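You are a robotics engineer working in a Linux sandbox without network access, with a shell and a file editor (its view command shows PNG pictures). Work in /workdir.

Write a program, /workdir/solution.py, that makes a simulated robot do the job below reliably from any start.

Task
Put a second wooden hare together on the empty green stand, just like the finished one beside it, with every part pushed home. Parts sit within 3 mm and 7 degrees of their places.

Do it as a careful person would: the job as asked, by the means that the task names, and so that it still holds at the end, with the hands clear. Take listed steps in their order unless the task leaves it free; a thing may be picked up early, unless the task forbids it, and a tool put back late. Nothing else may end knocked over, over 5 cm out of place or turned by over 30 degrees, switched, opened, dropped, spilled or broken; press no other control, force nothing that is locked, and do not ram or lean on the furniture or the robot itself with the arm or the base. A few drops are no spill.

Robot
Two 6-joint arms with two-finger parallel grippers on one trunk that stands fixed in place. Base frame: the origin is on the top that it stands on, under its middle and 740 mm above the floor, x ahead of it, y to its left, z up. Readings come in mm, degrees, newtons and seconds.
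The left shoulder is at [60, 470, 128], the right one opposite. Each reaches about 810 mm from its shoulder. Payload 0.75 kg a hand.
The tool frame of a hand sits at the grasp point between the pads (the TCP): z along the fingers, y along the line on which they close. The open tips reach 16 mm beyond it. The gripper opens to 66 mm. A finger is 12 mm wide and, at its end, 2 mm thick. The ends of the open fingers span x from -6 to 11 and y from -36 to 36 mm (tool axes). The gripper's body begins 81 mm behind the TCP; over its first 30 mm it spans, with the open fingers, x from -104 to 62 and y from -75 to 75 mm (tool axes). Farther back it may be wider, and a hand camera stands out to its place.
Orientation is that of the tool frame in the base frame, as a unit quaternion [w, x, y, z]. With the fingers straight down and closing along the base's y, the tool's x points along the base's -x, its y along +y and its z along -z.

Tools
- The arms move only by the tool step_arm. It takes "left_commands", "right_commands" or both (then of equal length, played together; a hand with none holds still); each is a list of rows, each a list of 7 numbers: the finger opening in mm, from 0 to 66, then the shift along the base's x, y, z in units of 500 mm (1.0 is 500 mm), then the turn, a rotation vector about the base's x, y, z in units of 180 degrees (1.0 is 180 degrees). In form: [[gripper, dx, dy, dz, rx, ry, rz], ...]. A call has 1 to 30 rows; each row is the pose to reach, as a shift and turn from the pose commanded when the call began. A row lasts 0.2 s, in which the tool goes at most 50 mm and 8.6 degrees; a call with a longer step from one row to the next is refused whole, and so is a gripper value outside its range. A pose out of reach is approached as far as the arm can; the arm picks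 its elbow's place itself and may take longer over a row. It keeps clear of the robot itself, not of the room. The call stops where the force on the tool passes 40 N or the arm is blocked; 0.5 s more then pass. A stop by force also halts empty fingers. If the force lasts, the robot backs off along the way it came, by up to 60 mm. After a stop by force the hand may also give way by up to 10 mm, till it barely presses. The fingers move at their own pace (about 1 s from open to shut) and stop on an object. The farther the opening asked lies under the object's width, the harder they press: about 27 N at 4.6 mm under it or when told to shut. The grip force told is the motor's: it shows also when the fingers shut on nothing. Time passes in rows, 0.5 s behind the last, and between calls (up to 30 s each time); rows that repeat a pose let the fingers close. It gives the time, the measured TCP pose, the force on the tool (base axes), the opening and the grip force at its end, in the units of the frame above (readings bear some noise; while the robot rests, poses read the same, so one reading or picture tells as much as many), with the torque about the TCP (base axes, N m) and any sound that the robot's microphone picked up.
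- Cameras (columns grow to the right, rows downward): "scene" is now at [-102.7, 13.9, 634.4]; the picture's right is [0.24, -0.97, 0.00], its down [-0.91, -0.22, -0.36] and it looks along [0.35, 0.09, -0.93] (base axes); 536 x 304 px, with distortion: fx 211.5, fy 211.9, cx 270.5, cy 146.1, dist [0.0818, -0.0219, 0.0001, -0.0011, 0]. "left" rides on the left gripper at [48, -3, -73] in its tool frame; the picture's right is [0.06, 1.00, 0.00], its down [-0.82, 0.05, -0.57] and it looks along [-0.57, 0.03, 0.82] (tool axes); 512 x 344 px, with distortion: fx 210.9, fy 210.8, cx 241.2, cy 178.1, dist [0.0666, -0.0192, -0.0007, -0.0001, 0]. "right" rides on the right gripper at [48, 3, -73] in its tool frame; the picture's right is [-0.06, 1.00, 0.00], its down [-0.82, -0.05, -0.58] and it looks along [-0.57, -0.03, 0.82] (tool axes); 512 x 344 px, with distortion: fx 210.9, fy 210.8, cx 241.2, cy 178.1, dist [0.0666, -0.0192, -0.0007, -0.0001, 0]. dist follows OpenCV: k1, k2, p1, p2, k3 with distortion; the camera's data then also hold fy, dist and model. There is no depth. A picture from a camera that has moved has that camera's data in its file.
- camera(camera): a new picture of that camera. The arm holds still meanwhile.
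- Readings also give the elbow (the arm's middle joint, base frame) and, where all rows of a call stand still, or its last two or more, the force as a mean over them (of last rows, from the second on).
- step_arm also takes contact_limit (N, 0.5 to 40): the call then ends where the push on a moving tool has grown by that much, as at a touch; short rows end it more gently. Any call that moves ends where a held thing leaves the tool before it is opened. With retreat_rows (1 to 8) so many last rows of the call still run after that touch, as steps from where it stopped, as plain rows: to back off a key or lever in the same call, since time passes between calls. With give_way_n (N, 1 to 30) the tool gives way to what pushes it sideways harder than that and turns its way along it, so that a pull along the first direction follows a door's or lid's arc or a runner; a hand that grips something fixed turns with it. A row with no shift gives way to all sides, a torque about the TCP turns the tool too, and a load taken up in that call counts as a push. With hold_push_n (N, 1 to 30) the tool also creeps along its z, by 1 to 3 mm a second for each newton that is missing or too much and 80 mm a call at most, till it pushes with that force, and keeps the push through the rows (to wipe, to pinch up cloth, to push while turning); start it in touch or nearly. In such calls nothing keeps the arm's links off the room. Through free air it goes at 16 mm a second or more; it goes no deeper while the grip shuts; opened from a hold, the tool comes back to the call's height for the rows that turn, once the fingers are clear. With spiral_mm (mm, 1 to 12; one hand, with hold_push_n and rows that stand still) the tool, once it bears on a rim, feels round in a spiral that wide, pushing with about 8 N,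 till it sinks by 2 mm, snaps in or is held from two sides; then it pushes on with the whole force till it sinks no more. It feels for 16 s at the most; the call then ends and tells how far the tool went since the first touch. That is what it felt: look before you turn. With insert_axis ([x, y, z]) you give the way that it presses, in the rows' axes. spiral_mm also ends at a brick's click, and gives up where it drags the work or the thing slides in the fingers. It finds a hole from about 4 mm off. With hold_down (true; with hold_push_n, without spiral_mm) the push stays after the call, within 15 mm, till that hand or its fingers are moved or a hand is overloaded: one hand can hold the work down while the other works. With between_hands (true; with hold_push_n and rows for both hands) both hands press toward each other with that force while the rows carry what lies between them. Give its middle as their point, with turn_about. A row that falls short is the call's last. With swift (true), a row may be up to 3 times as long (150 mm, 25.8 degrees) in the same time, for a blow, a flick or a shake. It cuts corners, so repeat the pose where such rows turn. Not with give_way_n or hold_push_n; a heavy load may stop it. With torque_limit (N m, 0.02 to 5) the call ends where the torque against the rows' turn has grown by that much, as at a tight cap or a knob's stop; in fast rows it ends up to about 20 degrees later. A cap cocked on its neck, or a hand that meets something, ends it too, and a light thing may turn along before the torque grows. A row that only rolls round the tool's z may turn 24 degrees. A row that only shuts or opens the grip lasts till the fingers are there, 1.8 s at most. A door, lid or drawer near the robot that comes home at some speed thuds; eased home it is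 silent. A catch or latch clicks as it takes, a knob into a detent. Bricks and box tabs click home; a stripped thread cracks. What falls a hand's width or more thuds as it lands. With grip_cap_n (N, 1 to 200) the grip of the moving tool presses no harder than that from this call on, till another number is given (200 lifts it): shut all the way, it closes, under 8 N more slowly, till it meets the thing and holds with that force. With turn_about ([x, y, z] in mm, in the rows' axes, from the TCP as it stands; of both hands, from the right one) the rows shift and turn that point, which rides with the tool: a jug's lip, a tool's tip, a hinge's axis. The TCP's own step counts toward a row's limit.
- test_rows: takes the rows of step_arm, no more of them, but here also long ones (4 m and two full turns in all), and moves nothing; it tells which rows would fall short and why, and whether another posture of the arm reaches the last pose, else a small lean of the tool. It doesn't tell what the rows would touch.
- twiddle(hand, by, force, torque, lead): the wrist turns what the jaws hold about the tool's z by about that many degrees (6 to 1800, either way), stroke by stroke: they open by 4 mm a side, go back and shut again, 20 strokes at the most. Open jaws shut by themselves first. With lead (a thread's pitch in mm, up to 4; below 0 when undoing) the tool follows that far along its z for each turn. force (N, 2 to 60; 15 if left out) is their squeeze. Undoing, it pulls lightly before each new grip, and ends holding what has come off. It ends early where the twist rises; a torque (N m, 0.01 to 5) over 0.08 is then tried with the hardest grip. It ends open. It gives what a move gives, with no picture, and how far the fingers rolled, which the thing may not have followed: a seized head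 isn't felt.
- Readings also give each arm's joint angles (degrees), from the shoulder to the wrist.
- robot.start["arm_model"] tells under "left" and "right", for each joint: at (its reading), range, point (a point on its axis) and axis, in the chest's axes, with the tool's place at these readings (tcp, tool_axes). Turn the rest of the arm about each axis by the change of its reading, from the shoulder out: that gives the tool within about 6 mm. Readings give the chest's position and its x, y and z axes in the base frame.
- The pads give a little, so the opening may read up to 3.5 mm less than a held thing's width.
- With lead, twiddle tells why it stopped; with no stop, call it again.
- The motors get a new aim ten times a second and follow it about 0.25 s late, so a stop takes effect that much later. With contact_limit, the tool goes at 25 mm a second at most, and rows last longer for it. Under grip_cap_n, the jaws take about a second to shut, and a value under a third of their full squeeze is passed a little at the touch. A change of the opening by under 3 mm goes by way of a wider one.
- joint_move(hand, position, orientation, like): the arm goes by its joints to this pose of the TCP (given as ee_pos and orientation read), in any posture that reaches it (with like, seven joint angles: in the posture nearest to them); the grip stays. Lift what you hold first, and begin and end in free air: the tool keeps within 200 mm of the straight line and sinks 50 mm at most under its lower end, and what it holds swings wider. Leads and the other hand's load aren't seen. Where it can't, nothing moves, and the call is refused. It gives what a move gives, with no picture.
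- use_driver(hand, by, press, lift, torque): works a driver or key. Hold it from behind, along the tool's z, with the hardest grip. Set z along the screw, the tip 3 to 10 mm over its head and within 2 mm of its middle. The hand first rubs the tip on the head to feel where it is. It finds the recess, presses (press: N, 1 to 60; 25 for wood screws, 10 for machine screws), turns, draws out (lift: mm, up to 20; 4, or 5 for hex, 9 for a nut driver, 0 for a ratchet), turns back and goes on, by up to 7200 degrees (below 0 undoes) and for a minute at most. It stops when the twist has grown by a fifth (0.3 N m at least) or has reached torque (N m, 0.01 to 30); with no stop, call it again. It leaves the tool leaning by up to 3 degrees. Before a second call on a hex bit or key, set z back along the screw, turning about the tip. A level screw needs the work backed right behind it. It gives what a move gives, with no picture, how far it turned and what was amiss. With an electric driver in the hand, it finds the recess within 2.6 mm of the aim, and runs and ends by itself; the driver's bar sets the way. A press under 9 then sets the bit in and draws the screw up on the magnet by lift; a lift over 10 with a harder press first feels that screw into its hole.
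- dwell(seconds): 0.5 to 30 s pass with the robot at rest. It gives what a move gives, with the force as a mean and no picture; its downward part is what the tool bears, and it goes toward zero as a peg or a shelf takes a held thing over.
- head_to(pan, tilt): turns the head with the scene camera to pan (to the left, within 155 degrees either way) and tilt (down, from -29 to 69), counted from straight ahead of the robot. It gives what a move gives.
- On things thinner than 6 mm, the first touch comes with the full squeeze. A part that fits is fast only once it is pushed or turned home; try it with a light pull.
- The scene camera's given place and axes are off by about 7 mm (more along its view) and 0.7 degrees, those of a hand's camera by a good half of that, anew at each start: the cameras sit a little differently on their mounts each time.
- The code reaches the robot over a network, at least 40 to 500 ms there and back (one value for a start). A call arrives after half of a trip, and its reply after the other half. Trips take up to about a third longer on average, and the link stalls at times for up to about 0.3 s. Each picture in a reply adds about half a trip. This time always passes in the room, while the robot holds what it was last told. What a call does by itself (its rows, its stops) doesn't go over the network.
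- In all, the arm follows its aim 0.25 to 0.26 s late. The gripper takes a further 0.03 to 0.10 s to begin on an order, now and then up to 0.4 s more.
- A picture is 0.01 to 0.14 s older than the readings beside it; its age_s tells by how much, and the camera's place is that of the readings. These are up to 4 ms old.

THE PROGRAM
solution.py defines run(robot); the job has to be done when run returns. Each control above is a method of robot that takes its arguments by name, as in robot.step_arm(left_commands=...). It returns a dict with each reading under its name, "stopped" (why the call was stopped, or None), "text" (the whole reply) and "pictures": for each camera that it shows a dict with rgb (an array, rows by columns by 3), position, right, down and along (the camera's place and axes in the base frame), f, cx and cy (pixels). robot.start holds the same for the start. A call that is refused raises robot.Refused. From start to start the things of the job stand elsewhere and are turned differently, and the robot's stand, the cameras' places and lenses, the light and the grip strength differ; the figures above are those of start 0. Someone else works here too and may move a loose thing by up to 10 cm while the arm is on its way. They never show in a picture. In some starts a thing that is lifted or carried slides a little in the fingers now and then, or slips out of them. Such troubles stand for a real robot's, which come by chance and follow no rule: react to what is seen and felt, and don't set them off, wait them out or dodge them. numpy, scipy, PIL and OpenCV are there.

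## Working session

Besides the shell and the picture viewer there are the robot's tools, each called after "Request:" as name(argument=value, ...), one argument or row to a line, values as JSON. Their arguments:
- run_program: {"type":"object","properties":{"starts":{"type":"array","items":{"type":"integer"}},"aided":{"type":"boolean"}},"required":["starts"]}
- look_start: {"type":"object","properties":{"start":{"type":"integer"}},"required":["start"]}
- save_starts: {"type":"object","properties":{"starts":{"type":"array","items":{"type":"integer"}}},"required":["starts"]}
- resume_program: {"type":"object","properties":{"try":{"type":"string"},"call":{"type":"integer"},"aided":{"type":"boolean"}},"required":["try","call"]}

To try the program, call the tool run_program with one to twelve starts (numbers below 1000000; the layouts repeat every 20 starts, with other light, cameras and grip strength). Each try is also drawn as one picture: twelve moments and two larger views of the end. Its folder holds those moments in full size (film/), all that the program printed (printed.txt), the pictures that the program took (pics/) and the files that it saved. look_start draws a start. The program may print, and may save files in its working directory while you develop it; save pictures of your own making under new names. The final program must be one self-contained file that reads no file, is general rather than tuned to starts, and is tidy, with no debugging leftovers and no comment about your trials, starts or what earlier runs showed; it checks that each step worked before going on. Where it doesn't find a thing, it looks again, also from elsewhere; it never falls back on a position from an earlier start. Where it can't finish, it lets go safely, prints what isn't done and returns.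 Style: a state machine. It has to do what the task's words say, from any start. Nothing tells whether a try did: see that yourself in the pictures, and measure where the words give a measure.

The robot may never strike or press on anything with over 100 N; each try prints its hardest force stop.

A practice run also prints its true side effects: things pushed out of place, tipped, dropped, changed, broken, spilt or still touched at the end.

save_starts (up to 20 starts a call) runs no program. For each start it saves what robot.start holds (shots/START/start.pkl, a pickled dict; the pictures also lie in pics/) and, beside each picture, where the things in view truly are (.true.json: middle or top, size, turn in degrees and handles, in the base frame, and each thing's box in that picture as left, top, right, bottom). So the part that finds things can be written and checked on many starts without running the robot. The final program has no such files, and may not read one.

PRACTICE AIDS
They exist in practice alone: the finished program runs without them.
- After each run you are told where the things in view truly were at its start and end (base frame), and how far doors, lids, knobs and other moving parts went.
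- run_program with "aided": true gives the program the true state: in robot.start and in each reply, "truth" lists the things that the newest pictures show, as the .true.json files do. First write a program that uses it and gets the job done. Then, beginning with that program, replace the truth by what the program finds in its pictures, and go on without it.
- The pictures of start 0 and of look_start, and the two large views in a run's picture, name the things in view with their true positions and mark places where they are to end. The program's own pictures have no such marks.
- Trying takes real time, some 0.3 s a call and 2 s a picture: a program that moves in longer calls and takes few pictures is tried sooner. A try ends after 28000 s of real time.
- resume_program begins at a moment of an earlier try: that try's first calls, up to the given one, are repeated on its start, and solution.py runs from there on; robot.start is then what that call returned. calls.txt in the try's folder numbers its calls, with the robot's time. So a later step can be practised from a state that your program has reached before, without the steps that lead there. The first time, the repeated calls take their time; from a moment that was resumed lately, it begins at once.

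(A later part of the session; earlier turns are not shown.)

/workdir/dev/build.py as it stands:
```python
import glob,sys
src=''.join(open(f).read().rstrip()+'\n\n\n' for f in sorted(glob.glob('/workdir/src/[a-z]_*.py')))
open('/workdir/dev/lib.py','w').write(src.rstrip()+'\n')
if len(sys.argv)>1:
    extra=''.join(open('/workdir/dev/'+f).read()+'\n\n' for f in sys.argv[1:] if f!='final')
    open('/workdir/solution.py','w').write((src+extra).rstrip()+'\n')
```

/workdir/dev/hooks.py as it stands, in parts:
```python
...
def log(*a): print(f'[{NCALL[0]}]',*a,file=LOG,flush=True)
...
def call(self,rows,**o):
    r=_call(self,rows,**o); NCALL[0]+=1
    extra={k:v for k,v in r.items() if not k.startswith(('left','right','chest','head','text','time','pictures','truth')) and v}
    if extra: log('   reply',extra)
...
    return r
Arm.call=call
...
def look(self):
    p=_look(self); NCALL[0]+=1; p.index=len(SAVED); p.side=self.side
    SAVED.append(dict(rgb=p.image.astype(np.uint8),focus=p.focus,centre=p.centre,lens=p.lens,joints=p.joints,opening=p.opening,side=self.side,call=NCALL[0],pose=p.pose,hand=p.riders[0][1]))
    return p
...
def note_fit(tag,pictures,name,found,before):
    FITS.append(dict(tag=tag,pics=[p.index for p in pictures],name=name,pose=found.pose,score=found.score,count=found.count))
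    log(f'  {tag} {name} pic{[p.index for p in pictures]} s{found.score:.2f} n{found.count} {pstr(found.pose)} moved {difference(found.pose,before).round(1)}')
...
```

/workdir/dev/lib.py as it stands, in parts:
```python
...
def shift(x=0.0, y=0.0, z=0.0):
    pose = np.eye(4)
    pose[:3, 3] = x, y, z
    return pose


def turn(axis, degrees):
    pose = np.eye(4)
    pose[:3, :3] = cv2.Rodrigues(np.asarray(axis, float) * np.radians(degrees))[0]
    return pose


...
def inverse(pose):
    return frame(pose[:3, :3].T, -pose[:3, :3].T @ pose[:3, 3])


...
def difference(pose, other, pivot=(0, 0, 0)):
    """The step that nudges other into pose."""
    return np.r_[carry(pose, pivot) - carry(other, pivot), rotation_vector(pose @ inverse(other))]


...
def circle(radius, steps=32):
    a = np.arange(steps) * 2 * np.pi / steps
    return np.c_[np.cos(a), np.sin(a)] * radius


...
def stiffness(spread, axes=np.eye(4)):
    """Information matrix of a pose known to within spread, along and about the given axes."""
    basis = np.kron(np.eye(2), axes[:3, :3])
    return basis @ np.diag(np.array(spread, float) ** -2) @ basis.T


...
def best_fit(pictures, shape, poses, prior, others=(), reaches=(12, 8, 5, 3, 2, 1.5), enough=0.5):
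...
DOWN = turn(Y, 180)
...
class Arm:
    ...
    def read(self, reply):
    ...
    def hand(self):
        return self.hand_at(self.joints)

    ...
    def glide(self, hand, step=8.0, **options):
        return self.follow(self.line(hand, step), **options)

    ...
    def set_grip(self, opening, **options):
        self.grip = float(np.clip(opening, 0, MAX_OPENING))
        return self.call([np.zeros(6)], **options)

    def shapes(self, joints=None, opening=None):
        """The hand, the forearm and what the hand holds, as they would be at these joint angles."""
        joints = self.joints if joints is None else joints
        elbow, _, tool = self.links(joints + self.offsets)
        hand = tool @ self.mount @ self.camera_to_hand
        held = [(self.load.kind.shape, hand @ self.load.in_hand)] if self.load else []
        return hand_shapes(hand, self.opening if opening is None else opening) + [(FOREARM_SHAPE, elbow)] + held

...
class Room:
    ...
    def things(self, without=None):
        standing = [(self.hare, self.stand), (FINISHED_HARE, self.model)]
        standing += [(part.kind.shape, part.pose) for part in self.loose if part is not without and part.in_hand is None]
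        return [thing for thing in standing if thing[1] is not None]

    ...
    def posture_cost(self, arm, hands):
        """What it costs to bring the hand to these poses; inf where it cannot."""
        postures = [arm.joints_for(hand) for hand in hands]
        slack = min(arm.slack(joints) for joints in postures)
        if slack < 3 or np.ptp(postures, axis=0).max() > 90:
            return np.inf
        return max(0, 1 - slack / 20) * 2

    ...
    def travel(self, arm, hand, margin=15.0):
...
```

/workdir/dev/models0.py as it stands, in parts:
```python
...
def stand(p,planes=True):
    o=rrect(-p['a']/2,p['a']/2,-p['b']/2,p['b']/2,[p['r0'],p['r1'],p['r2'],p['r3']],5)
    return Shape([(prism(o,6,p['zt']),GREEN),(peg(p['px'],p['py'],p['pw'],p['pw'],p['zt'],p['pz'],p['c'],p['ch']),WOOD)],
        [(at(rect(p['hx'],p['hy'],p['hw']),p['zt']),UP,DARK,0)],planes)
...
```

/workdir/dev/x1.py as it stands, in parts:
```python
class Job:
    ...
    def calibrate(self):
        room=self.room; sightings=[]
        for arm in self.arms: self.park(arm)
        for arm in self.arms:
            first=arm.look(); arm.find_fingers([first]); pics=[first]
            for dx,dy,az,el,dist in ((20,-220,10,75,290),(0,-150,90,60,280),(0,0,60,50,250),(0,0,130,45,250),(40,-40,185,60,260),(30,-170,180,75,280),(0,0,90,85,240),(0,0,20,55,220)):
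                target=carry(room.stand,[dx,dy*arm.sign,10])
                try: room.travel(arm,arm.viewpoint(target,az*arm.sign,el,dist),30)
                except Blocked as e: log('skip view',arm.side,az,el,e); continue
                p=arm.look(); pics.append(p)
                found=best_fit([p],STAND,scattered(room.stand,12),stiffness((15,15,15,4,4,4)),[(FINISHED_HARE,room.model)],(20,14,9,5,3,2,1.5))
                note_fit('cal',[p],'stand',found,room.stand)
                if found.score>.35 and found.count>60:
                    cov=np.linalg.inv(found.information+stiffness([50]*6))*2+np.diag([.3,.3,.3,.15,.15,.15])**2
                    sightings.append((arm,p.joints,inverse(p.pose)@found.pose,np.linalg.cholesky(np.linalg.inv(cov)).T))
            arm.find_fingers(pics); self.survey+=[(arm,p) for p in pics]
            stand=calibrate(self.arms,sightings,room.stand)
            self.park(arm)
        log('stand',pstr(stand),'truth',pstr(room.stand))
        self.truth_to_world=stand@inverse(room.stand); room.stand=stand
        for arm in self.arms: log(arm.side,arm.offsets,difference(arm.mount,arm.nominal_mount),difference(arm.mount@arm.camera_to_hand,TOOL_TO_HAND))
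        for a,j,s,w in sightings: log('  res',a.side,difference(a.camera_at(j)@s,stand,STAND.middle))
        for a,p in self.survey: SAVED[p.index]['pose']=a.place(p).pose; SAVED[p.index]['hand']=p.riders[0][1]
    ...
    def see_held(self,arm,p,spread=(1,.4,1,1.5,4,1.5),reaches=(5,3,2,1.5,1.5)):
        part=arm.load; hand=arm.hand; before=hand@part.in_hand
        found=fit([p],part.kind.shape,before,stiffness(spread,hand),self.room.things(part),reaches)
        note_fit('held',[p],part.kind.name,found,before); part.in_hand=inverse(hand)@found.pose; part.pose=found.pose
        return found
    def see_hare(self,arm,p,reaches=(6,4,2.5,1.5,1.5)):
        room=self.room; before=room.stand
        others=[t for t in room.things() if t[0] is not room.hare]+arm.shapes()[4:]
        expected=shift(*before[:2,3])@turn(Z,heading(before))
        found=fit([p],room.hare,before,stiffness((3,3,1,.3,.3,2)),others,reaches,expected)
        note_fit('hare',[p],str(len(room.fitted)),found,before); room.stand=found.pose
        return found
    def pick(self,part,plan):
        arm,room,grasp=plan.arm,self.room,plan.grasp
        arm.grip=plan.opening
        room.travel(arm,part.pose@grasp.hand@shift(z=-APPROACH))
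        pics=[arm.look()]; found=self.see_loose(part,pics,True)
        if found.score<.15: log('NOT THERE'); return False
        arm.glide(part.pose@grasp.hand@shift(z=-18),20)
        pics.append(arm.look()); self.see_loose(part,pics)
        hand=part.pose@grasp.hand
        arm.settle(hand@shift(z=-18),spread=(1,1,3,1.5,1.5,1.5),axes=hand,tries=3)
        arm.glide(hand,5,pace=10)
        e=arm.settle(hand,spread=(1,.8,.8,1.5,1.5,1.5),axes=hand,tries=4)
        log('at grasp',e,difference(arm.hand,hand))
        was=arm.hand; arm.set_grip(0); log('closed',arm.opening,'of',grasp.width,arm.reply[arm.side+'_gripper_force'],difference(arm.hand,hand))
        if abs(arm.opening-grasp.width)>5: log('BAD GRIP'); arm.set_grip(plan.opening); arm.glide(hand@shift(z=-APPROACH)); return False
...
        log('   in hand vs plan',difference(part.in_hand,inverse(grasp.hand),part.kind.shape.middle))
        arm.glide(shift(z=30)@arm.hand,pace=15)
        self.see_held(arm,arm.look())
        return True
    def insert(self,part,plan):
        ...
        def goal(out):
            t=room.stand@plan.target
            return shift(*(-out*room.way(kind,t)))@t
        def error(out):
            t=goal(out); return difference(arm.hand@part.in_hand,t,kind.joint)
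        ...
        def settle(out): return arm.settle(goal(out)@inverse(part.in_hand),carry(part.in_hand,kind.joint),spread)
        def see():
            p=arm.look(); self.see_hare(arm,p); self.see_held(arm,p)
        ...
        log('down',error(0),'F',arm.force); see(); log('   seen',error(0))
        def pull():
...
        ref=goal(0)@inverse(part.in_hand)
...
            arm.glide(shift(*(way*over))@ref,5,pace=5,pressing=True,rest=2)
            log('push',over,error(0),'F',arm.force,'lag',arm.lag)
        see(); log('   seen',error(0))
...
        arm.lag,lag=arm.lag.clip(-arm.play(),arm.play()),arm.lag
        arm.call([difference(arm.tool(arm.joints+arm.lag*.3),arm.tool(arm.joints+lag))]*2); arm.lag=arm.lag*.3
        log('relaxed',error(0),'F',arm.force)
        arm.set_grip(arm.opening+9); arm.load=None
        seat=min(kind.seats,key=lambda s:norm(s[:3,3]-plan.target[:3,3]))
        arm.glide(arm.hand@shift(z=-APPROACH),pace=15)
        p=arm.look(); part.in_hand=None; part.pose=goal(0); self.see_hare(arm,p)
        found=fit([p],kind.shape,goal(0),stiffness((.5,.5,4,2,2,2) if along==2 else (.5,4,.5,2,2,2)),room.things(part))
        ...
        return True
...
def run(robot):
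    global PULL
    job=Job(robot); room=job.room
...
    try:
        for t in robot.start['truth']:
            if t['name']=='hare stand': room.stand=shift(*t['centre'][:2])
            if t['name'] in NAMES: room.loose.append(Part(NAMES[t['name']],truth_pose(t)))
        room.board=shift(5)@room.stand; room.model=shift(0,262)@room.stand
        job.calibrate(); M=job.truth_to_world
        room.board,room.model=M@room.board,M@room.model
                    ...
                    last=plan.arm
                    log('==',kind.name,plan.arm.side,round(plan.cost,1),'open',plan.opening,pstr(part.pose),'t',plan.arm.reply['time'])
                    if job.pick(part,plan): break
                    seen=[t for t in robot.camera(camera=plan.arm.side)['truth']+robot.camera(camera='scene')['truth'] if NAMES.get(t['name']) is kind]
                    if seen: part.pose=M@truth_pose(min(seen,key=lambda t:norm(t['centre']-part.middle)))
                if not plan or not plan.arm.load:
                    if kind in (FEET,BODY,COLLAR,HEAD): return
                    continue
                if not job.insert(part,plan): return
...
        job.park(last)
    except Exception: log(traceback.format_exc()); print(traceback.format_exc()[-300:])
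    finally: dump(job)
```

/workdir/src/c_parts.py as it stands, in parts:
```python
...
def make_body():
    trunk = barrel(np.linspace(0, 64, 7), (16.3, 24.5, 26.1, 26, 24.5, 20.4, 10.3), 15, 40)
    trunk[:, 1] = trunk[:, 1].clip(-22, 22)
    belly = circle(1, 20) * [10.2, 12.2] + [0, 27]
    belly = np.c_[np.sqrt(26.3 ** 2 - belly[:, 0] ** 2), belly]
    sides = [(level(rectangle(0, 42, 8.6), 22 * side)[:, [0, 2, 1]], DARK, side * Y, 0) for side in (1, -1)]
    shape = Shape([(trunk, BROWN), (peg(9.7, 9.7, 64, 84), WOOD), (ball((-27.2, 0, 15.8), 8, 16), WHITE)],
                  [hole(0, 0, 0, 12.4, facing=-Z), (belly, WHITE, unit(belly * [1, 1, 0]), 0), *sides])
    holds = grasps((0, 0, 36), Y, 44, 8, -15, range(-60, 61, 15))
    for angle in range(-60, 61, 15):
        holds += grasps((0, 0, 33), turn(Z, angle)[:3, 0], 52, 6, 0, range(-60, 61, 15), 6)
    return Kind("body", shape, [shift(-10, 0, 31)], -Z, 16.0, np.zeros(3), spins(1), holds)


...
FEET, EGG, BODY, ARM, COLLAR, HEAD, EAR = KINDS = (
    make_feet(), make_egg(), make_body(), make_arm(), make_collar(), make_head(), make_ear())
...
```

View /workdir/v/a.png

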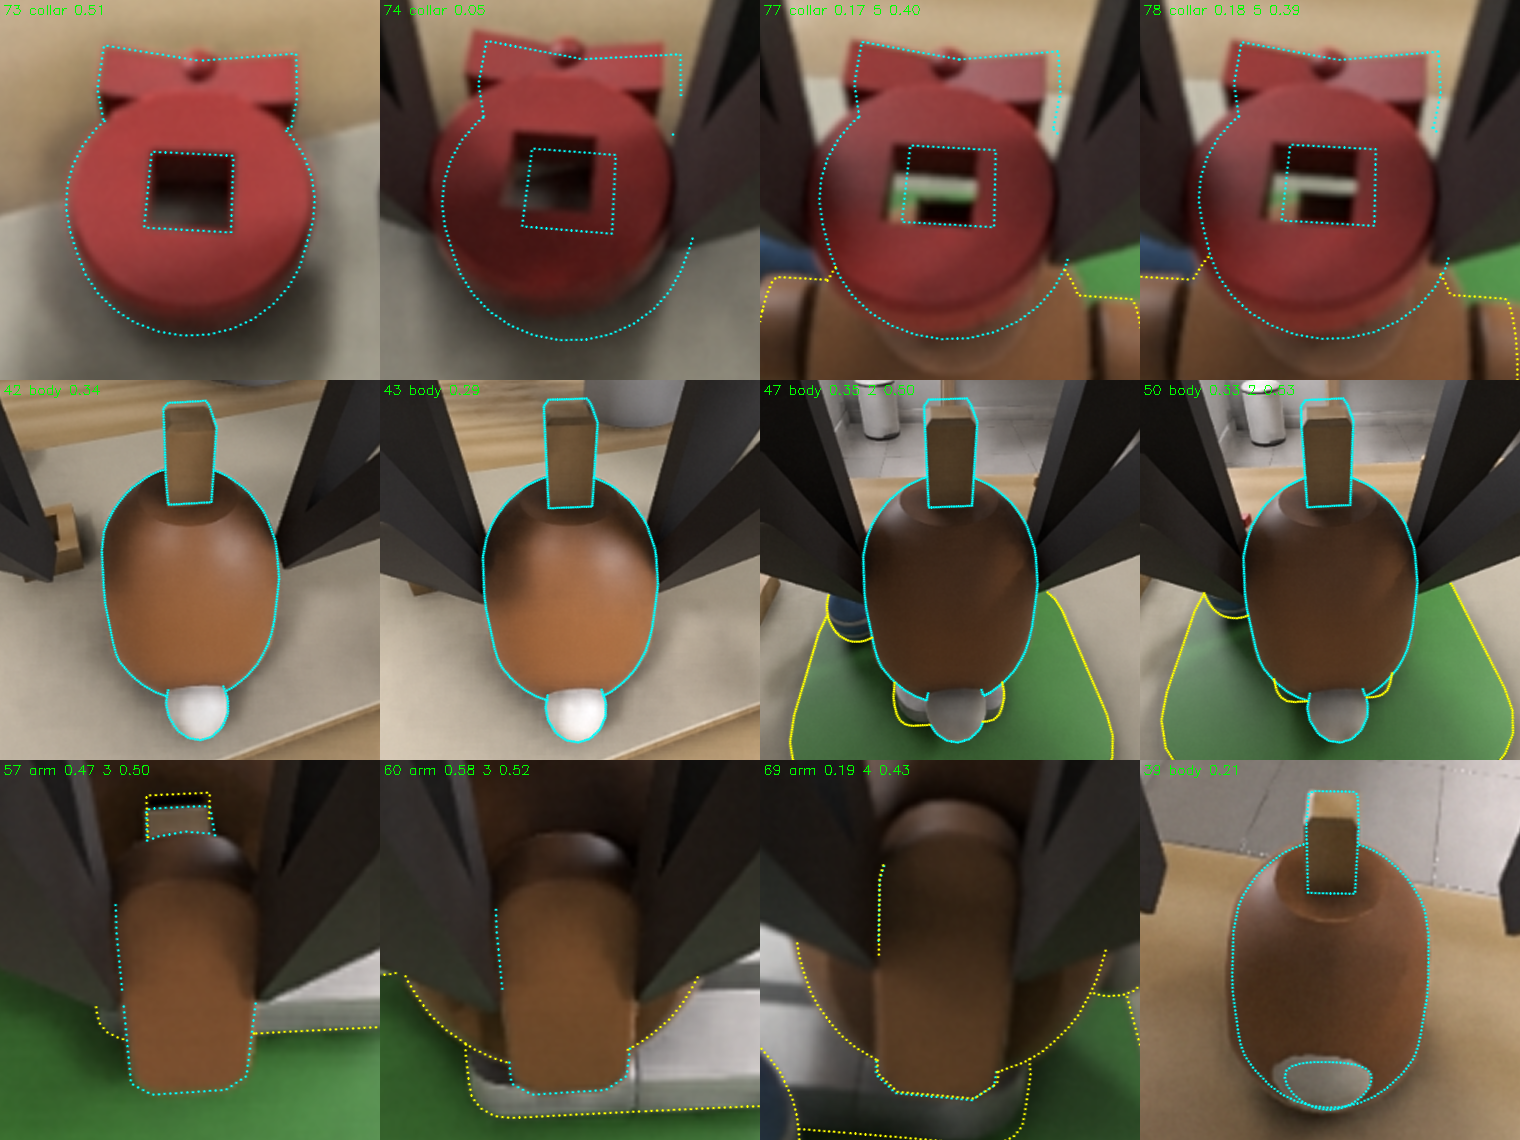

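```bash
cd /workdir; python - <<'E'
s=open('src/c_parts.py').read()
s=s.replace("circle(1, 20) * [9.6, 11.5] + [0, 25.5]","circle(1, 20) * [10.2, 12.2] + [0, 27]")
open('src/c_parts.py','w').write(s)
s=open('dev/x1.py').read()
s=s.replace('''        for arm in self.arms:
            arm.glide(shift(z=25)@arm.hand,40)
''','')
s=s.replace("found.score<.22","found.score<.15")
s=s.replace('''        part.in_hand=inverse(arm.hand)@part.pose; arm.load=part
        self.see_held(arm,arm.look(),(2,2,1,3,3,4))
''','''        p=arm.look(); hand=arm.hand; arm.load=part; cands=[]
        for h in (hand,was):
            ih=inverse(h)@part.pose; ih[1,3]-=(ih@grasp.hand)[1,3]; cands.append(hand@ih)
        found=best_fit([p],part.kind.shape,cands,stiffness((2,1,1,3,3,4),hand),room.things(part),(8,5,3,2,1.5,1.5),1)
        note_fit('grip',[p],part.kind.name,found,part.pose); part.in_hand=inverse(hand)@found.pose
''')
s=s.replace("        arm.set_grip(0); log(","        was=arm.hand; arm.set_grip(0); log(")
s=s.replace('''        ref=goal(0)@inverse(part.in_hand)
        for over in (4,8,14) if along==2 else (3,6):
            arm.glide(shift(*(way*over))@ref,5,pace=5,pressing=True,rest=2)
            log('push',over,error(0),'F',arm.force,'lag',arm.lag)
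        see(); log('   seen',error(0))
''','''        def pull():
            ref=arm.hand
            arm.glide(shift(*(-way*5))@ref,2,pace=3,pressing=True,rest=2); log('PULL',error(0),'F',arm.force)
            p=arm.look(); others=[t for t in room.things() if t[0] is not room.hare]+arm.shapes()[4:]
            f=best_fit([p],room.hare,[room.stand,shift(*(-way*4))@room.stand],stiffness((4,4,4,2,2,2)),others,(8,5,3,2,1.5),1)
            note_fit('PULLED',[p],str(len(room.fitted)),f,room.stand)
            arm.glide(ref,2,pace=3,pressing=True,rest=2); see()
        if PULL: pull()
        ref=goal(0)@inverse(part.in_hand)
        for over in (5,12) if along==2 else (3,):
            arm.glide(shift(*(way*over))@ref,5,pace=5,pressing=True,rest=2)
            log('push',over,error(0),'F',arm.force,'lag',arm.lag)
        see(); log('   seen',error(0))
        if PULL and along==2: pull()
''')
s=s.replace('''def run(robot):
    job=Job(robot); room=job.room
''','''def squeeze(job,arm):
    room=job.room; arm.grip=66
    opts=[shift(-10,0,68)@turn(Z,a)@DOWN@turn(Y,l) for l in (-15,0) for a in (0,180)]
    h=min(opts,key=lambda h:room.posture_cost(arm,[room.stand@h,room.stand@h@shift(z=-45)]))
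    room.travel(arm,room.stand@h@shift(z=-45)); job.see_hare(arm,arm.look())
    arm.glide(room.stand@h@shift(z=-18),10); job.see_hare(arm,arm.look())
    arm.settle(room.stand@h@shift(z=-18),spread=(2,.4,2,1,2,1.5)); arm.glide(room.stand@h,3,pace=5)
    log('SQUEEZE at',difference(arm.hand,room.stand@h),arm.force); job.see_hare(arm,arm.look())
    arm.set_grip(0,grip_cap_n=3); log('   light',arm.opening,arm.reply[arm.side+'_gripper_force'])
    for cap in (3,8,15,200):
        arm.set_grip(0,grip_cap_n=cap); log('   cap',cap,arm.opening,arm.reply[arm.side+'_gripper_force'])
    job.see_hare(arm,arm.look())
    arm.set_grip(0,grip_cap_n=3); log('   light',arm.opening,arm.reply[arm.side+'_gripper_force'])
    arm.set_grip(66,grip_cap_n=200); arm.glide(arm.hand@shift(z=-45),5,pace=15)
    log('   truth',[(t['name'],t['centre']) for t in job.robot.camera(camera='scene')['truth']+job.robot.camera(camera=arm.side)['truth'] if t['name'] in('hare arm','hare stand')])
def run(robot):
    global PULL
    job=Job(robot); room=job.room
    PULL=[t for t in robot.start['truth'] if t['name']=='hare stand'][0]['centre'][0]<200
''')
s=s.replace('''                if not job.insert(part,plan): return
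''','''                if not job.insert(part,plan): return
            if kind is ARM: squeeze(job,last)
''')
open('dev/x1.py','w').write(s)
s=open('dev/hooks.py').read()
s=s.replace("    if extra: log('   reply',extra)\n","    if extra: log('   reply',extra)\n    if any(w in r['text'] for w in ('sound','click','thud','heard')): log('   SOUND',r['text'][-200:])\n")
open('dev/hooks.py','w').write(s)
E
cd dev; python build.py hooks.py x1.py
```

```text
(no output)
```

Request:
run_program(
  starts=[7,9,17,14,19,2],
  aided=true,
)

```text
start 7: the program ran to its end; ended at 486 s after 457 calls; force stops 0; side effects: none; picture: runs/010_start7/film.png
truly, at the start (base frame, mm): hare feet middle [383.0, -24.0, 5.0], turned 52.0 degrees; hare body middle [73.0, -244.0, 42.0], turned 46.0 degrees; hare arm middle [170.0, -179.0, 26.0], turned 76.0 degrees; hare arm middle [213.0, -114.0, 26.0], turned 95.0 degrees; bow collar middle [262.0, -306.0, 10.0], turned 9.0 degrees; hare head middle [290.0, -146.0, 23.0], turned 106.0 degrees; hare ear middle [200.0, 128.0, 39.0], turned 90.0 degrees; hare ear middle [200.0, 180.0, 39.0], turned 90.0 degrees; peg egg middle [82.0, -16.0, 22.0], turned 156.0 degrees; hare stand middle [240.0, 20.0, 27.0], turned 90.0 degrees; project board middle [245.0, 20.0, 10.0], turned 90.0 degrees; finished wooden hare middle [240.0, 282.0, 98.0], turned 90.0 degrees; egg-shaped soap middle [130.0, -640.0, 9.0], turned 10.0 degrees
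truly, at the end (base frame, mm): hare feet middle [264.0, -6.0, 27.0], turned 88.0 degrees; hare body middle [245.0, -5.0, 73.0], turned 89.0 degrees; hare arm middle [249.0, 17.0, 62.0], turned 89.0 degrees; hare arm middle [248.0, -27.0, 62.0], turned -92.0 degrees; bow collar middle [251.0, -5.0, 99.0], turned 89.0 degrees; hare head middle [248.0, -5.0, 120.0], turned 89.0 degrees; hare ear middle [248.0, -15.0, 157.0], turned 89.0 degrees; hare ear middle [135.0, 119.0, 6.0], turned -142.0 degrees; peg egg middle [279.0, 33.0, 33.0], turned 179.0 degrees; finished wooden hare middle [247.0, 258.0, 98.0], turned 95.0 degrees; egg-shaped soap middle [130.0, -640.0, 9.0], turned 10.0 degrees

start 9: the program ran to its end; ended at 426 s after 369 calls; force stops 0; side effects: none; picture: runs/010_start9/film.png
truly, at the start (base frame, mm): hare feet middle [212.0, -126.0, 11.0], turned 99.0 degrees; hare body middle [390.0, -5.0, 42.0], turned -81.0 degrees; hare arm middle [313.0, -267.0, 26.0], turned 131.0 degrees; hare arm middle [260.0, 114.0, 26.0], turned 49.0 degrees; bow collar middle [331.0, 58.0, 10.0], turned 167.0 degrees; hare head middle [139.0, -205.0, 20.0], turned 48.0 degrees; hare ear middle [200.0, 128.0, 39.0], turned 90.0 degrees; hare ear middle [200.0, 180.0, 39.0], turned 90.0 degrees; peg egg middle [100.0, 116.0, 22.0], turned -105.0 degrees; hare stand middle [240.0, 20.0, 27.0], turned 90.0 degrees; project board middle [245.0, 20.0, 10.0], turned 90.0 degrees; finished wooden hare middle [240.0, 282.0, 98.0], turned 90.0 degrees
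truly, at the end (base frame, mm): hare feet middle [282.0, 3.0, 27.0], turned 96.0 degrees; hare body middle [263.0, 1.0, 73.0], turned 97.0 degrees; hare arm middle [270.0, -20.0, 62.0], turned -82.0 degrees; hare arm middle [265.0, 22.0, 62.0], turned 97.0 degrees; bow collar middle [334.0, 59.0, 10.0], turned 169.0 degrees; hare head middle [140.0, -205.0, 20.0], turned 47.0 degrees; hare ear middle [201.0, 128.0, 39.0], turned 90.0 degrees; hare ear middle [201.0, 180.0, 39.0], turned 90.0 degrees; peg egg middle [64.0, 201.0, 13.0], turned -158.0 degrees; finished wooden hare middle [241.0, 282.0, 98.0], turned 90.0 degrees; egg-shaped soap middle [130.0, -640.0, 9.0], turned 10.0 degrees

start 17: the program ran to its end; ended at 308 s after 251 calls; force stops 0; side effects: wh body is still touched; picture: runs/010_start17/film.png
truly, at the start (base frame, mm): hare feet middle [255.0, -271.0, 9.0], turned 162.0 degrees; hare body middle [257.0, -155.0, 48.0], turned -104.0 degrees; hare arm middle [329.0, -11.0, 20.0], turned -108.0 degrees; hare arm middle [341.0, 248.0, 20.0], turned 88.0 degrees; bow collar middle [286.0, 140.0, 10.0], turned 71.0 degrees; hare head middle [121.0, -233.0, 23.0], turned 40.0 degrees; hare ear middle [150.0, 178.0, 39.0], turned 90.0 degrees; hare ear middle [150.0, 230.0, 39.0], turned 90.0 degrees; peg egg middle [366.0, 38.0, 22.0], turned -44.0 degrees; hare stand middle [190.0, 70.0, 27.0], turned 90.0 degrees; project board middle [195.0, 70.0, 10.0], turned 90.0 degrees; finished wooden hare middle [190.0, 332.0, 98.0], turned 90.0 degrees
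truly, at the end (base frame, mm): hare feet middle [189.0, 63.0, 27.0], turned 88.0 degrees; hare body middle [166.0, 65.0, 90.0], turned 89.0 degrees; hare arm middle [341.0, 248.0, 20.0], turned 88.0 degrees; bow collar middle [286.0, 140.0, 10.0], turned 71.0 degrees; hare head middle [121.0, -233.0, 23.0], turned 40.0 degrees; hare ear middle [150.0, 178.0, 39.0], turned 90.0 degrees; hare ear middle [150.0, 230.0, 39.0], turned 90.0 degrees; peg egg middle [204.0, 103.0, 33.0], turned 88.0 degrees; hare stand middle [184.0, 64.0, 27.0], turned 90.0 degrees; project board middle [195.0, 70.0, 10.0], turned 90.0 degrees; finished wooden hare middle [190.0, 332.0, 98.0], turned 90.0 degrees; egg-shaped soap middle [80.0, -590.0, 9.0], turned 10.0 degrees

start 14: the program ran to its end; ended at 201 s after 145 calls; force stops 0; side effects: none; picture: runs/010_start14/film.png
truly, at the start (base frame, mm): hare feet middle [228.0, -166.0, 11.0], turned -109.0 degrees; hare body middle [154.0, -331.0, 48.0], turned -26.0 degrees; hare arm middle [61.0, -157.0, 20.0], turned -143.0 degrees; hare arm middle [333.0, -137.0, 20.0], turned -96.0 degrees; bow collar middle [245.0, -265.0, 10.0], turned 177.0 degrees; hare head middle [175.0, -240.0, 23.0], turned -77.0 degrees; hare ear middle [150.0, 78.0, 39.0], turned 90.0 degrees; hare ear middle [150.0, 130.0, 39.0], turned 90.0 degrees; peg egg middle [211.0, 92.0, 28.0], turned -6.0 degrees; hare stand middle [190.0, -30.0, 27.0], turned 90.0 degrees; project board middle [195.0, -30.0, 10.0], turned 90.0 degrees; finished wooden hare middle [190.0, 232.0, 98.0], turned 90.0 degrees
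truly, at the end (base frame, mm): hare feet middle [192.0, -31.0, 27.0], turned 92.0 degrees; hare body middle [138.0, -304.0, 48.0], turned -26.0 degrees; hare arm middle [61.0, -157.0, 20.0], turned -143.0 degrees; hare arm middle [333.0, -137.0, 20.0], turned -96.0 degrees; bow collar middle [245.0, -265.0, 10.0], turned 177.0 degrees; hare head middle [175.0, -240.0, 23.0], turned -77.0 degrees; hare ear middle [150.0, 78.0, 39.0], turned 90.0 degrees; hare ear middle [150.0, 130.0, 39.0], turned 90.0 degrees; peg egg middle [206.0, 8.0, 33.0], turned 94.0 degrees; hare stand middle [187.0, -32.0, 27.0], turned 92.0 degrees; project board middle [195.0, -30.0, 10.0], turned 90.0 degrees; finished wooden hare middle [190.0, 232.0, 98.0], turned 90.0 degrees; egg-shaped soap middle [80.0, -690.0, 9.0], turned 10.0 degrees

start 19: the program ran to its end; ended at 666 s after 576 calls; force stops 0; side effects: none; picture: runs/010_start19/film.png
truly, at the start (base frame, mm): hare feet middle [313.0, -44.0, 8.0], turned 64.0 degrees; hare body middle [268.0, -280.0, 42.0], turned 1.0 degrees; hare arm middle [97.0, -214.0, 26.0], turned -11.0 degrees; hare arm middle [265.0, 279.0, 26.0], turned -39.0 degrees; bow collar middle [109.0, 157.0, 10.0], turned 164.0 degrees; hare head middle [241.0, -186.0, 23.0], turned 43.0 degrees; hare ear middle [150.0, 178.0, 39.0], turned 90.0 degrees; hare ear middle [150.0, 230.0, 39.0], turned 90.0 degrees; peg egg middle [277.0, 222.0, 28.0], turned 90.0 degrees; hare stand middle [190.0, 70.0, 27.0], turned 90.0 degrees; project board middle [195.0, 70.0, 10.0], turned 90.0 degrees; finished wooden hare middle [190.0, 332.0, 98.0], turned 90.0 degrees
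truly, at the end (base frame, mm): hare feet middle [202.0, 82.0, 27.0], turned 91.0 degrees; hare body middle [182.0, 81.0, 73.0], turned 91.0 degrees; hare arm middle [215.0, -2.0, 15.0], turned 117.0 degrees; hare arm middle [186.0, 103.0, 62.0], turned 93.0 degrees; bow collar middle [189.0, 82.0, 99.0], turned 91.0 degrees; hare head middle [186.0, 82.0, 120.0], turned 91.0 degrees; hare ear middle [187.0, 72.0, 157.0], turned 92.0 degrees; hare ear middle [186.0, 91.0, 157.0], turned 91.0 degrees; peg egg middle [216.0, 121.0, 33.0], turned 91.0 degrees; finished wooden hare middle [187.0, 342.0, 98.0], turned 89.0 degrees; egg-shaped soap middle [80.0, -590.0, 9.0], turned 10.0 degrees

start 2: the program ran to its end; ended at 586 s after 458 calls; force stops 0; side effects: wh ear is still touched; picture: runs/010_start2/film.png
truly, at the start (base frame, mm): hare feet middle [305.0, -138.0, 11.0], turned -40.0 degrees; hare body middle [330.0, -293.0, 48.0], turned -154.0 degrees; hare arm middle [397.0, -69.0, 20.0], turned -87.0 degrees; hare arm middle [168.0, 138.0, 26.0], turned -34.0 degrees; bow collar middle [402.0, -116.0, 4.0], turned -178.0 degrees; hare head middle [208.0, -265.0, 23.0], turned -45.0 degrees; hare ear middle [200.0, 128.0, 39.0], turned 90.0 degrees; hare ear middle [200.0, 180.0, 39.0], turned 90.0 degrees; peg egg middle [104.0, 173.0, 22.0], turned 16.0 degrees; finished wooden hare middle [240.0, 282.0, 98.0], turned 90.0 degrees; hare stand middle [240.0, 20.0, 27.0], turned 90.0 degrees; project board middle [245.0, 20.0, 10.0], turned 90.0 degrees
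truly, at the end (base frame, mm): hare feet middle [248.0, 15.0, 27.0], turned 96.0 degrees; hare body middle [229.0, 13.0, 73.0], turned 96.0 degrees; hare arm middle [236.0, -11.0, 62.0], turned -84.0 degrees; hare arm middle [231.0, 34.0, 62.0], turned 96.0 degrees; bow collar middle [236.0, 13.0, 99.0], turned 96.0 degrees; hare head middle [233.0, 13.0, 120.0], turned 96.0 degrees; hare ear middle [234.0, 7.0, 173.0], turned 97.0 degrees; hare ear middle [200.0, 181.0, 39.0], turned 90.0 degrees; peg egg middle [259.0, 55.0, 33.0], turned 95.0 degrees; hare stand middle [243.0, 14.0, 27.0], turned 96.0 degrees; project board middle [245.0, 21.0, 10.0], turned 90.0 degrees; finished wooden hare middle [240.0, 283.0, 98.0], turned 90.0 degrees; egg-shaped soap middle [130.0, -640.0, 9.0], turned 10.0 degrees
```

```bash
cd /workdir; for s in 19 17 14; do echo "##### $s"; grep -E "==|PULL|SQUEEZE|cap |light|truth|push|down|SOUND|reply|NO |NOT|BAD|probe|Error|Blocked" runs/010_start$s/log.txt | grep -v "stand \[" | cut -c1-150 | sed 's/lag.*//' ; done | head -150
```

```text
##### 19
[34] == feet right 0.7 open 60 [293.3 -30.8   5.1] h-25.5 t6.0 t 58.9
[56] probe [-0.82  1.94 -0.49  0.54  0.19  0.06] F [ 0.41  3.91 11.4 ]
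[82] probe [ 0.81 -0.74 -0.83  0.06  0.01  0.22] F [-0.37  1.26  6.21]
[89] probe [ 0.52 -0.58 -6.29 -0.08 -0.13  0.04] F [-0.03 -0.58  1.4 ]
[91] down [-0.34 -0.4   0.73  0.12  0.27  0.05] F [0.08 3.13 5.67]
[93] PULL [-0.04  0.11  5.17  0.17 -0.13 -0.09] F [ 0.02  0.26 -2.79]
[94]   PULLED 0 pic[32] s0.66 n283 [184.5  67.9  -0.4] h2.2 t0.8 moved [-0.3 -0.  -0.2 -0.2 -0.5  0.2]
[97] push 5 [ 0.35  0.53 -0.26  0.67  0.08 -0.03] F [-0.19 -0.03 11.83] 
[98] push 12 [ 0.44  0.9  -0.68  0.9  -0.04  0.05] F [-0.99 -2.33 14.43] 
[100] PULL [ 0.37  0.93  6.66 -0.97 -0.49  0.16] F [ 0.79  2.67 -2.52]
[101]   PULLED 0 pic[35] s0.64 n279 [185.2  69.   -0.3] h2.0 t0.5 moved [ 0.2  0.7 -0.2 -0.2  0.2  0.1]
[109] == egg left 0.0 open 44 [269.3 228.   16.2] h0.5 t0.0 t 32.3
[137] probe [-0.41  0.66 -4.67  0.08 -0.05 -0.19] F [-0.35  2.68  3.07]
[139] down [ 0.47  0.83  0.71  0.07  0.01 -0.43] F [-0.53 -1.9   3.34]
[141] PULL [ 0.03  1.72  4.01  0.43 -0.04 -0.58] F [ 0.16 -0.94 -3.69]
[142]   PULLED 1 pic[48] s0.51 n402 [182.6  70.1   0.2] h2.7 t0.0 moved [-0.2  1.3  0.4  0.  -0.1  0.3]
[145] push 5 [ 0.51  0.03 -0.92 -0.21 -0.43 -0.11] F [-0.19 -0.47  7.1 ] 
[146] push 12 [ 1.81 -0.09 -1.86 -0.22 -1.05 -0.41] F [-1.85  1.14 18.76] 
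[148] PULL [ 1.37  1.33  2.73 -0.97  0.49 -0.03] F [ 0.19 -1.47 -2.63]
[149]   PULLED 1 pic[51] s0.50 n398 [182.9  67.5  -0.3] h1.6 t0.3 moved [ 0.5  0.6  0.2 -0.2 -0.   0.3]
[156] == body right 0.0 open 62 [ 264.8 -278.5    0. ] h-88.5 t0.0 t 144.9
[185] probe [ 2.12 -1.09  1.52  0.07 -0.43  0.07] F [-0.54 -0.23 12.73]
[201] probe [-0.95  0.29 -8.02  0.08  0.29 -0.05] F [0.15 1.83 1.21]
[203] down [-1.57 -0.77  1.83  0.   -0.51  0.17] F [-2.66  0.13 13.61]
[205] PULL [-1.03  0.19  6.97  0.04 -0.74 -0.27] F [-0.82 -1.73 -2.94]
[206]   PULLED 2 pic[67] s0.52 n254 [185.1  65.3  -0.3] h1.5 t0.5 moved [0.3 0.2 0.4 0.4 0.2 0.5]
[209] push 5 [-1.93  0.24  1.87  0.45 -0.41  0.48] F [-1.6  -0.38 13.62] 
[210] push 12 [-1.88  1.52  1.48  1.37 -0.42  0.5 ] F [-2.07 -3.33 19.01] 
[212] PULL [-0.64 -0.14  5.45 -0.12 -0.68  0.5 ] F [-0.47  3.8  -2.9 ]
[213]   PULLED 2 pic[70] s0.55 n275 [186.7  65.1  -0.6] h2.1 t0.6 moved [ 0.7 -0.5 -0.2  0.   0.5  0.6]
[220] == arm right 0.0 open 35.5 [  94.8 -209.8   37. ] h-100.5 t0.0 t 269.6
[260] probe [ 2.32  3.84  2.39  0.29  0.15 -0.1 ] F [-0.77 -4.85  0.85]
[262] down [ 2.84 -0.28  1.93  0.38 -0.23 -0.18] F [-0.95 -5.49 -0.01]
[264] PULL [  3.86 -10.42   4.82   1.3   -0.08   0.3 ] F [ 1.68  5.15 -1.04]
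[265]   PULLED 3 pic[83] s0.53 n402 [188.6  75.1  -0.1] h1.4 t0.7 moved [-0.1  2.5  0.9 -0.7 -0.   0.1]
[268] push 3 [ 2.56  1.93  1.7   0.16 -0.17 -0.29] F [-1.07 -4.96  0.28] 
[274] == arm left 1.3 open 35.5 [258.2 283.8  37. ] h-128.5 t0.0 t 195.2
[298] probe [-0.31 -4.22 -0.4   0.14 -0.19 -0.09] F [-1.28  3.98 -0.89]
[300] down [ 0.24 -0.22 -0.89  0.27 -0.19 -0.04] F [-1.31  4.7   0.56]
[302] PULL [-0.6   4.9  -1.45 -0.59 -0.16 -0.21] F [ 1.49 -4.36  0.11]
[303]   PULLED 4 pic[95] s0.40 n565 [185.4  84.8   2.7] h0.4 t0.9 moved [-0.7 -0.6  2.4 -0.9  0.5  0.3]
[306] push 3 [ 0.65 -1.25 -0.76  0.42  0.05 -0.07] F [-1.31  4.58 -0.47] 
[319] SQUEEZE at [-1.64  2.02 -0.92  0.05  0.19 -0.05] [0.1 0.2 2.4]
[321]    light 52.8 4.2
[322]    cap 3 52.8 4.0
[323]    cap 8 52.6 6.1
[324]    cap 15 52.4 15.3
[325]    cap 200 52.1 32.1
[327]    light 52.6 5.1
[329]    truth [('hare arm', [198.0, 0.0, 25.0]), ('hare arm', [184.0, 96.0, 62.0]), ('hare stand', [194.0, 76.0, 27.0]), ('hare arm', [198.0, 0.0, 25
[330] == collar left 2.2 open 48 [101.  158.5  10. ] h74.5 t0.0 t 394.9
[350] probe [  0.7   -1.03 -12.09   1.01   0.39   0.1 ] F [-0.05  1.01  1.38]
[352] down [ 1.32 -1.97 -0.32 -0.05  0.09  0.31] F [ 1.23 -1.78  5.31]
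[354] PULL [ 1.65 -3.03  4.29  0.63 -0.13  0.53] F [-1.04  3.72 -1.96]
[355]   PULLED 5 pic[112] s0.53 n520 [187.4  79.3  -0.5] h2.0 t1.2 moved [-0.2 -0.5  0.2 -0.2  0.7  0.5]
[358] push 5 [ 1.32 -2.31 -0.21 -0.28 -0.04  0.46] F [ 0.27 -0.68 10.55] 
[359] push 12 [ 0.58 -2.27 -2.89 -0.43 -0.27  0.76] F [-1.31  4.5  24.94] 
[361] PULL [ 1.35 -2.    3.21  0.16 -0.61 -1.77] F [-0.72  2.07 -2.09]
[362]   PULLED 5 pic[115] s0.52 n537 [187.4  77.7  -0.4] h2.7 t2.0 moved [-0.  -0.4  0.3  0.6  1.7  0.4]
[370] == head right 0.6 open 64 [ 236.  -179.3    6. ] h-46.5 t0.0 t 327.0
[395] probe [ 0.72  0.69  0.27  0.26 -0.49  0.03] F [-0.62  0.86 12.06]
[402] probe [-0.4  -0.68 -0.08 -0.1  -0.69  0.26] F [-0.55  3.23 10.58]
[412] probe [-0.29 -1.05 -4.35  0.16 -0.2   0.08] F [-0.1   7.35  0.43]
[414] down [-1.44  0.14 -0.09  0.34  0.01  0.24] F [-1.41 -1.12  5.4 ]
[416] PULL [-1.21 -1.06  7.13  0.62  0.48  0.37] F [-0.02  1.01 -2.59]
[417]   PULLED 6 pic[133] s0.37 n296 [187.8  77.2  -0.4] h2.3 t0.8 moved [-0.9 -0.4  0.5  0.   0.5  0.6]
[420] push 5 [-1.01  0.79 -0.97  0.42 -0.24  0.13] F [-2.02  3.12  9.18] 
[421] push 12 [-0.61  1.34 -1.15  1.16 -0.67  0.68] F [-1.63 -2.04 11.49] 
[423] PULL [ 0.08 -1.45  6.1   1.12  0.76  1.42] F [-0.09  0.53 -2.98]
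[424]   PULLED 6 pic[136] s0.38 n281 [187.9  77.2   0.3] h3.0 t1.6 moved [-1.3 -0.6  1.   0.2  1.2  1.5]
[431] == ear left 0.0 open 24 [142.6 183.   18.5] h0.5 t0.0 t 445.2
[455] probe [ 0.91 -2.   -0.45 -1.16 -0.39  0.16] F [ 0.18 -2.35  9.8 ]
[467] probe [-0.07 -2.23 -0.54 -0.95  0.04  0.15] F [ 0.94 -2.73  7.75]
[474] probe [ 0.66 -0.9  -4.93 -0.09 -0.22 -0.2 ] F [ 0.14 -0.64  4.85]
[476] down [ 0.54 -0.53  0.78 -0.25 -0.11 -0.13] F [-1.1   4.14  1.53]
[478] PULL [-0.16  0.55  5.12 -0.62 -0.36 -0.62] F [-0.21  0.62 -2.51]
[479]   PULLED 7 pic[153] s0.42 n371 [190.1  88.1   0. ] h1.6 t0.4 moved [-0.   0.  -0.4 -0.3 -0.1 -0.4]
[482] push 5 [ 0.48 -2.36  0.26 -0.6  -0.32 -0.5 ] F [-1.57  5.17  6.96] 
[483] push 12 [ 0.98 -6.56 -0.85 -2.18 -0.72 -0.23] F [ 0.28 -1.43 17.62] 
[485] PULL [ 2.21 -5.55  3.03 -1.5  -0.51 -0.4 ] F [-0.59  0.95 -2.41]
[486]   PULLED 7 pic[156] s0.40 n367 [190.2  88.7   1.2] h2.2 t1.1 moved [0.4 1.  1.  0.9 0.5 0.1]
[493] == ear left 0.2 open 24 [142.2 235.   18.5] h0.5 t0.0 t 586.0
[523] probe [ 0.6  -2.86 -0.74 -0.78 -0.05  0.28] F [ 0.59 -1.88 10.67]
[548] probe [ 0.03 -2.04 -1.15 -0.63 -0.16  0.08] F [ 1.36 -4.66  3.87]
[555] probe [-0.31  0.79 -6.58  0.2   0.16 -0.32] F [ 0.17 -1.24  6.56]
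[557] down [-0.02  0.63 -0.71  0.2   0.15 -0.1 ] F [ 1.59 -5.01  2.25]
[559] PULL [-0.99  3.25  3.06  0.49  0.33  0.13] F [ 0.2  -0.81 -2.83]
[560]   PULLED 8 pic[176] s0.54 n445 [190.3  87.1  -0.3] h1.2 t1.3 moved [-0.   0.1  0.3 -1.  -0.3 -0.2]
[563] push 5 [ 0.12 -0.6  -1.03 -0.18  0.22 -0.63] F [-0.1  -1.1  13.76] 
[564] push 12 [ 0.31 -1.22 -1.33 -1.23 -0.22 -0.6 ] F [-0.22 -0.7  19.16] 
[566] PULL [ 0.47  0.89  4.2  -0.33 -0.49 -0.56] F [-0.26  0.76 -2.13]
[567]   PULLED 8 pic[179] s0.55 n470 [190.7  86.9  -0.4] h1.4 t0.9 moved [ 0.6 -0.3  0.4 -0.6 -0.  -0.2]
##### 17
[36] == feet right 0.7 open 60 [ 252.8 -287.9    6.7] h71.3 t8.0 t 63.0
[79] probe [ 1.04  0.53 -0.33  0.56  0.01 -0.07] F [-1.29 -6.22  5.25]
[91] probe [-0.49 -0.9  -7.62 -0.16 -0.04 -0.09] F [0.01 1.33 1.99]
[93] down [-0.66 -2.13  1.2   0.08 -0.   -0.36] F [-0.41  1.   11.71]
[95] PULL [-0.06 -0.44  3.95 -0.08 -0.35 -0.43] F [ 0.35  1.49 -2.97]
[96]   PULLED 0 pic[30] s0.63 n283 [196.2  64.8  -0.1] h-0.4 t0.0 moved [ 0.1 -0.4  0.  -0.   0.1  0. ]
[99] push 5 [-0.13  0.17  0.91  0.16 -0.22 -0.28] F [-0.06  1.33 13.88] 
[100] push 12 [-0.04  0.64  1.09  0.97 -0.16 -0.17] F [-0.52 -2.86 19.27] 
[102] PULL [-0.69 -0.68  3.97  0.53 -0.24 -0.39] F [-0.03 -0.08 -3.16]
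[103]   PULLED 0 pic[33] s0.63 n284 [195.   64.2  -0.4] h-0.7 t0.7 moved [-1.  -0.9 -0.2 -0.3 -0.5 -0.2]
[111] == egg left 0.0 open 44 [372.5  34.9  10.3] h-134.7 t0.0 t 32.9
[135] probe [-0.2  -0.39 -2.95 -0.18 -0.15 -0.29] F [-0.33  3.66  0.47]
[137] down [ 0.48  0.    1.22 -0.09 -0.01 -0.27] F [ 0.3  -0.28  4.72]
[139] PULL [-0.04 -0.59  5.19 -0.2   0.25 -0.97] F [ 0.32 -0.44 -3.53]
[140]   PULLED 1 pic[44] s0.54 n344 [194.1  63.8  -0.8] h-0.6 t0.3 moved [-0.6  0.1 -1.1 -0.  -0.1 -0.8]
[143] push 5 [ 0.15 -0.4  -0.03 -0.29 -0.08 -0.16] F [-1.55  5.44  7.54] 
[144] push 12 [ 2.11  0.02 -1.46 -0.25 -0.65 -0.56] F [-2.28  3.76 19.11] 
[146] PULL [ 1.39  0.11  4.78 -0.98  0.68 -0.54] F [ 0.71 -0.3  -3.02]
[147]   PULLED 1 pic[47] s0.52 n342 [194.1  63.5  -0.3] h-0.7 t0.3 moved [ 0.2 -0.  -0.2 -0.  -0.2 -0.2]
[154] == body right 0.0 open 62 [ 257.  -155.7    6. ] h165.3 t0.0 t 153.6
[157] NOT THERE
[159] == body left 0.0 open 62 [188.8 -96.4   6. ] h158.3 t0.0 t 210.6
[200] probe [-2.87 -1.08  2.7  -0.44  0.4   0.17] F [-3.28  8.34 22.28]
[218] probe [-2.34 -0.64  1.76  0.34 -0.14  0.33] F [-1.52  1.41 25.9 ]
[224] probe [-1.72 -0.29  0.95  0.13  0.78  0.19] F [-1.52  0.07 24.2 ]
[247] probe [-0.22  0.3   1.74 -0.75  0.1   0.37] F [ 2.89 -2.33  7.17]
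[249] NO ENTRY
##### 14
[36] == feet right 0.0 open 60 [ 245.7 -173.1    6.5] h160.3 t0.0 t 62.0
[64] probe [-0.24 -0.16 -5.75 -0.05 -0.03 -0.1 ] F [0.63 1.28 1.83]
[66] down [-0.4  -1.66  0.22  0.22 -0.12  0.04] F [0.47 1.27 2.06]
[68] PULL [-0.31  0.18  5.03  0.34  0.22 -0.08] F [ 0.89  1.29 -2.58]
[69]   PULLED 0 pic[26] s0.61 n336 [193.2 -32.5  -0.1] h-0.6 t0.2 moved [-0.5 -0.  -0.3  0.   0.1 -0. ]
[72] push 5 [ 0.64  0.29 -0.08  0.43 -0.35 -0.21] F [-1.62 -6.82  8.13] 
[73] push 12 [ 0.76  0.85 -0.08  1.   -0.34 -0.22] F [-0.96 -5.3  22.7 ] 
[75] PULL [-0.49  0.34  3.83  0.71 -0.29  0.02] F [ 0.51  0.47 -3.01]
[76]   PULLED 0 pic[29] s0.60 n344 [193.  -32.2   0.3] h-0.6 t0.3 moved [-0.6  0.4  0.3 -0.1  0.2 -0.1]
[83] == egg left 0.0 open 44 [217.4  90.3  16.2] h-96.7 t0.0 t 32.5
[117] probe [-0.5   1.21 -5.06 -0.09  0.11 -0.21] F [-1.39  2.25  0.9 ]
[119] down [-1.03  1.41 -0.59 -0.25  0.14 -0.01] F [0.34 0.25 5.73]
[121] PULL [-1.47  2.07  2.84  1.35 -0.02 -1.23] F [ 0.03 -1.07 -2.94]
[122]   PULLED 1 pic[42] s0.52 n215 [191.1 -32.   -0.4] h2.3 t0.4 moved [-0.9  1.2 -0.  -0.1 -0.4  1.3]
[125] push 5 [ 1.68 -2.88 -0.68 -0.97 -0.21  0.27] F [ 1.52 -5.    9.13] 
[126] push 12 [ 1.41 -3.98 -1.57 -1.52  0.15  0.71] F [-0.79  2.87 15.28] 
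[128] PULL [-0.66 -1.28  3.2  -0.54 -0.34  1.74] F [ 0.81 -1.58 -2.73]
[129]   PULLED 1 pic[45] s0.53 n228 [191.4 -35.8  -0.4] h0.4 t0.1 moved [-0.4  0.  -0.2 -0.  -0.   0.2]
[136] == body right 0.2 open 62 [ 153.  -335.9    6. ] h-116.7 t0.0 t 123.5
[138] NOT THERE
[139] == body right 0.2 open 62 [ 137.3 -308.7    6. ] h-116.7 t0.0 t 196.9
[141] NOT THERE
```

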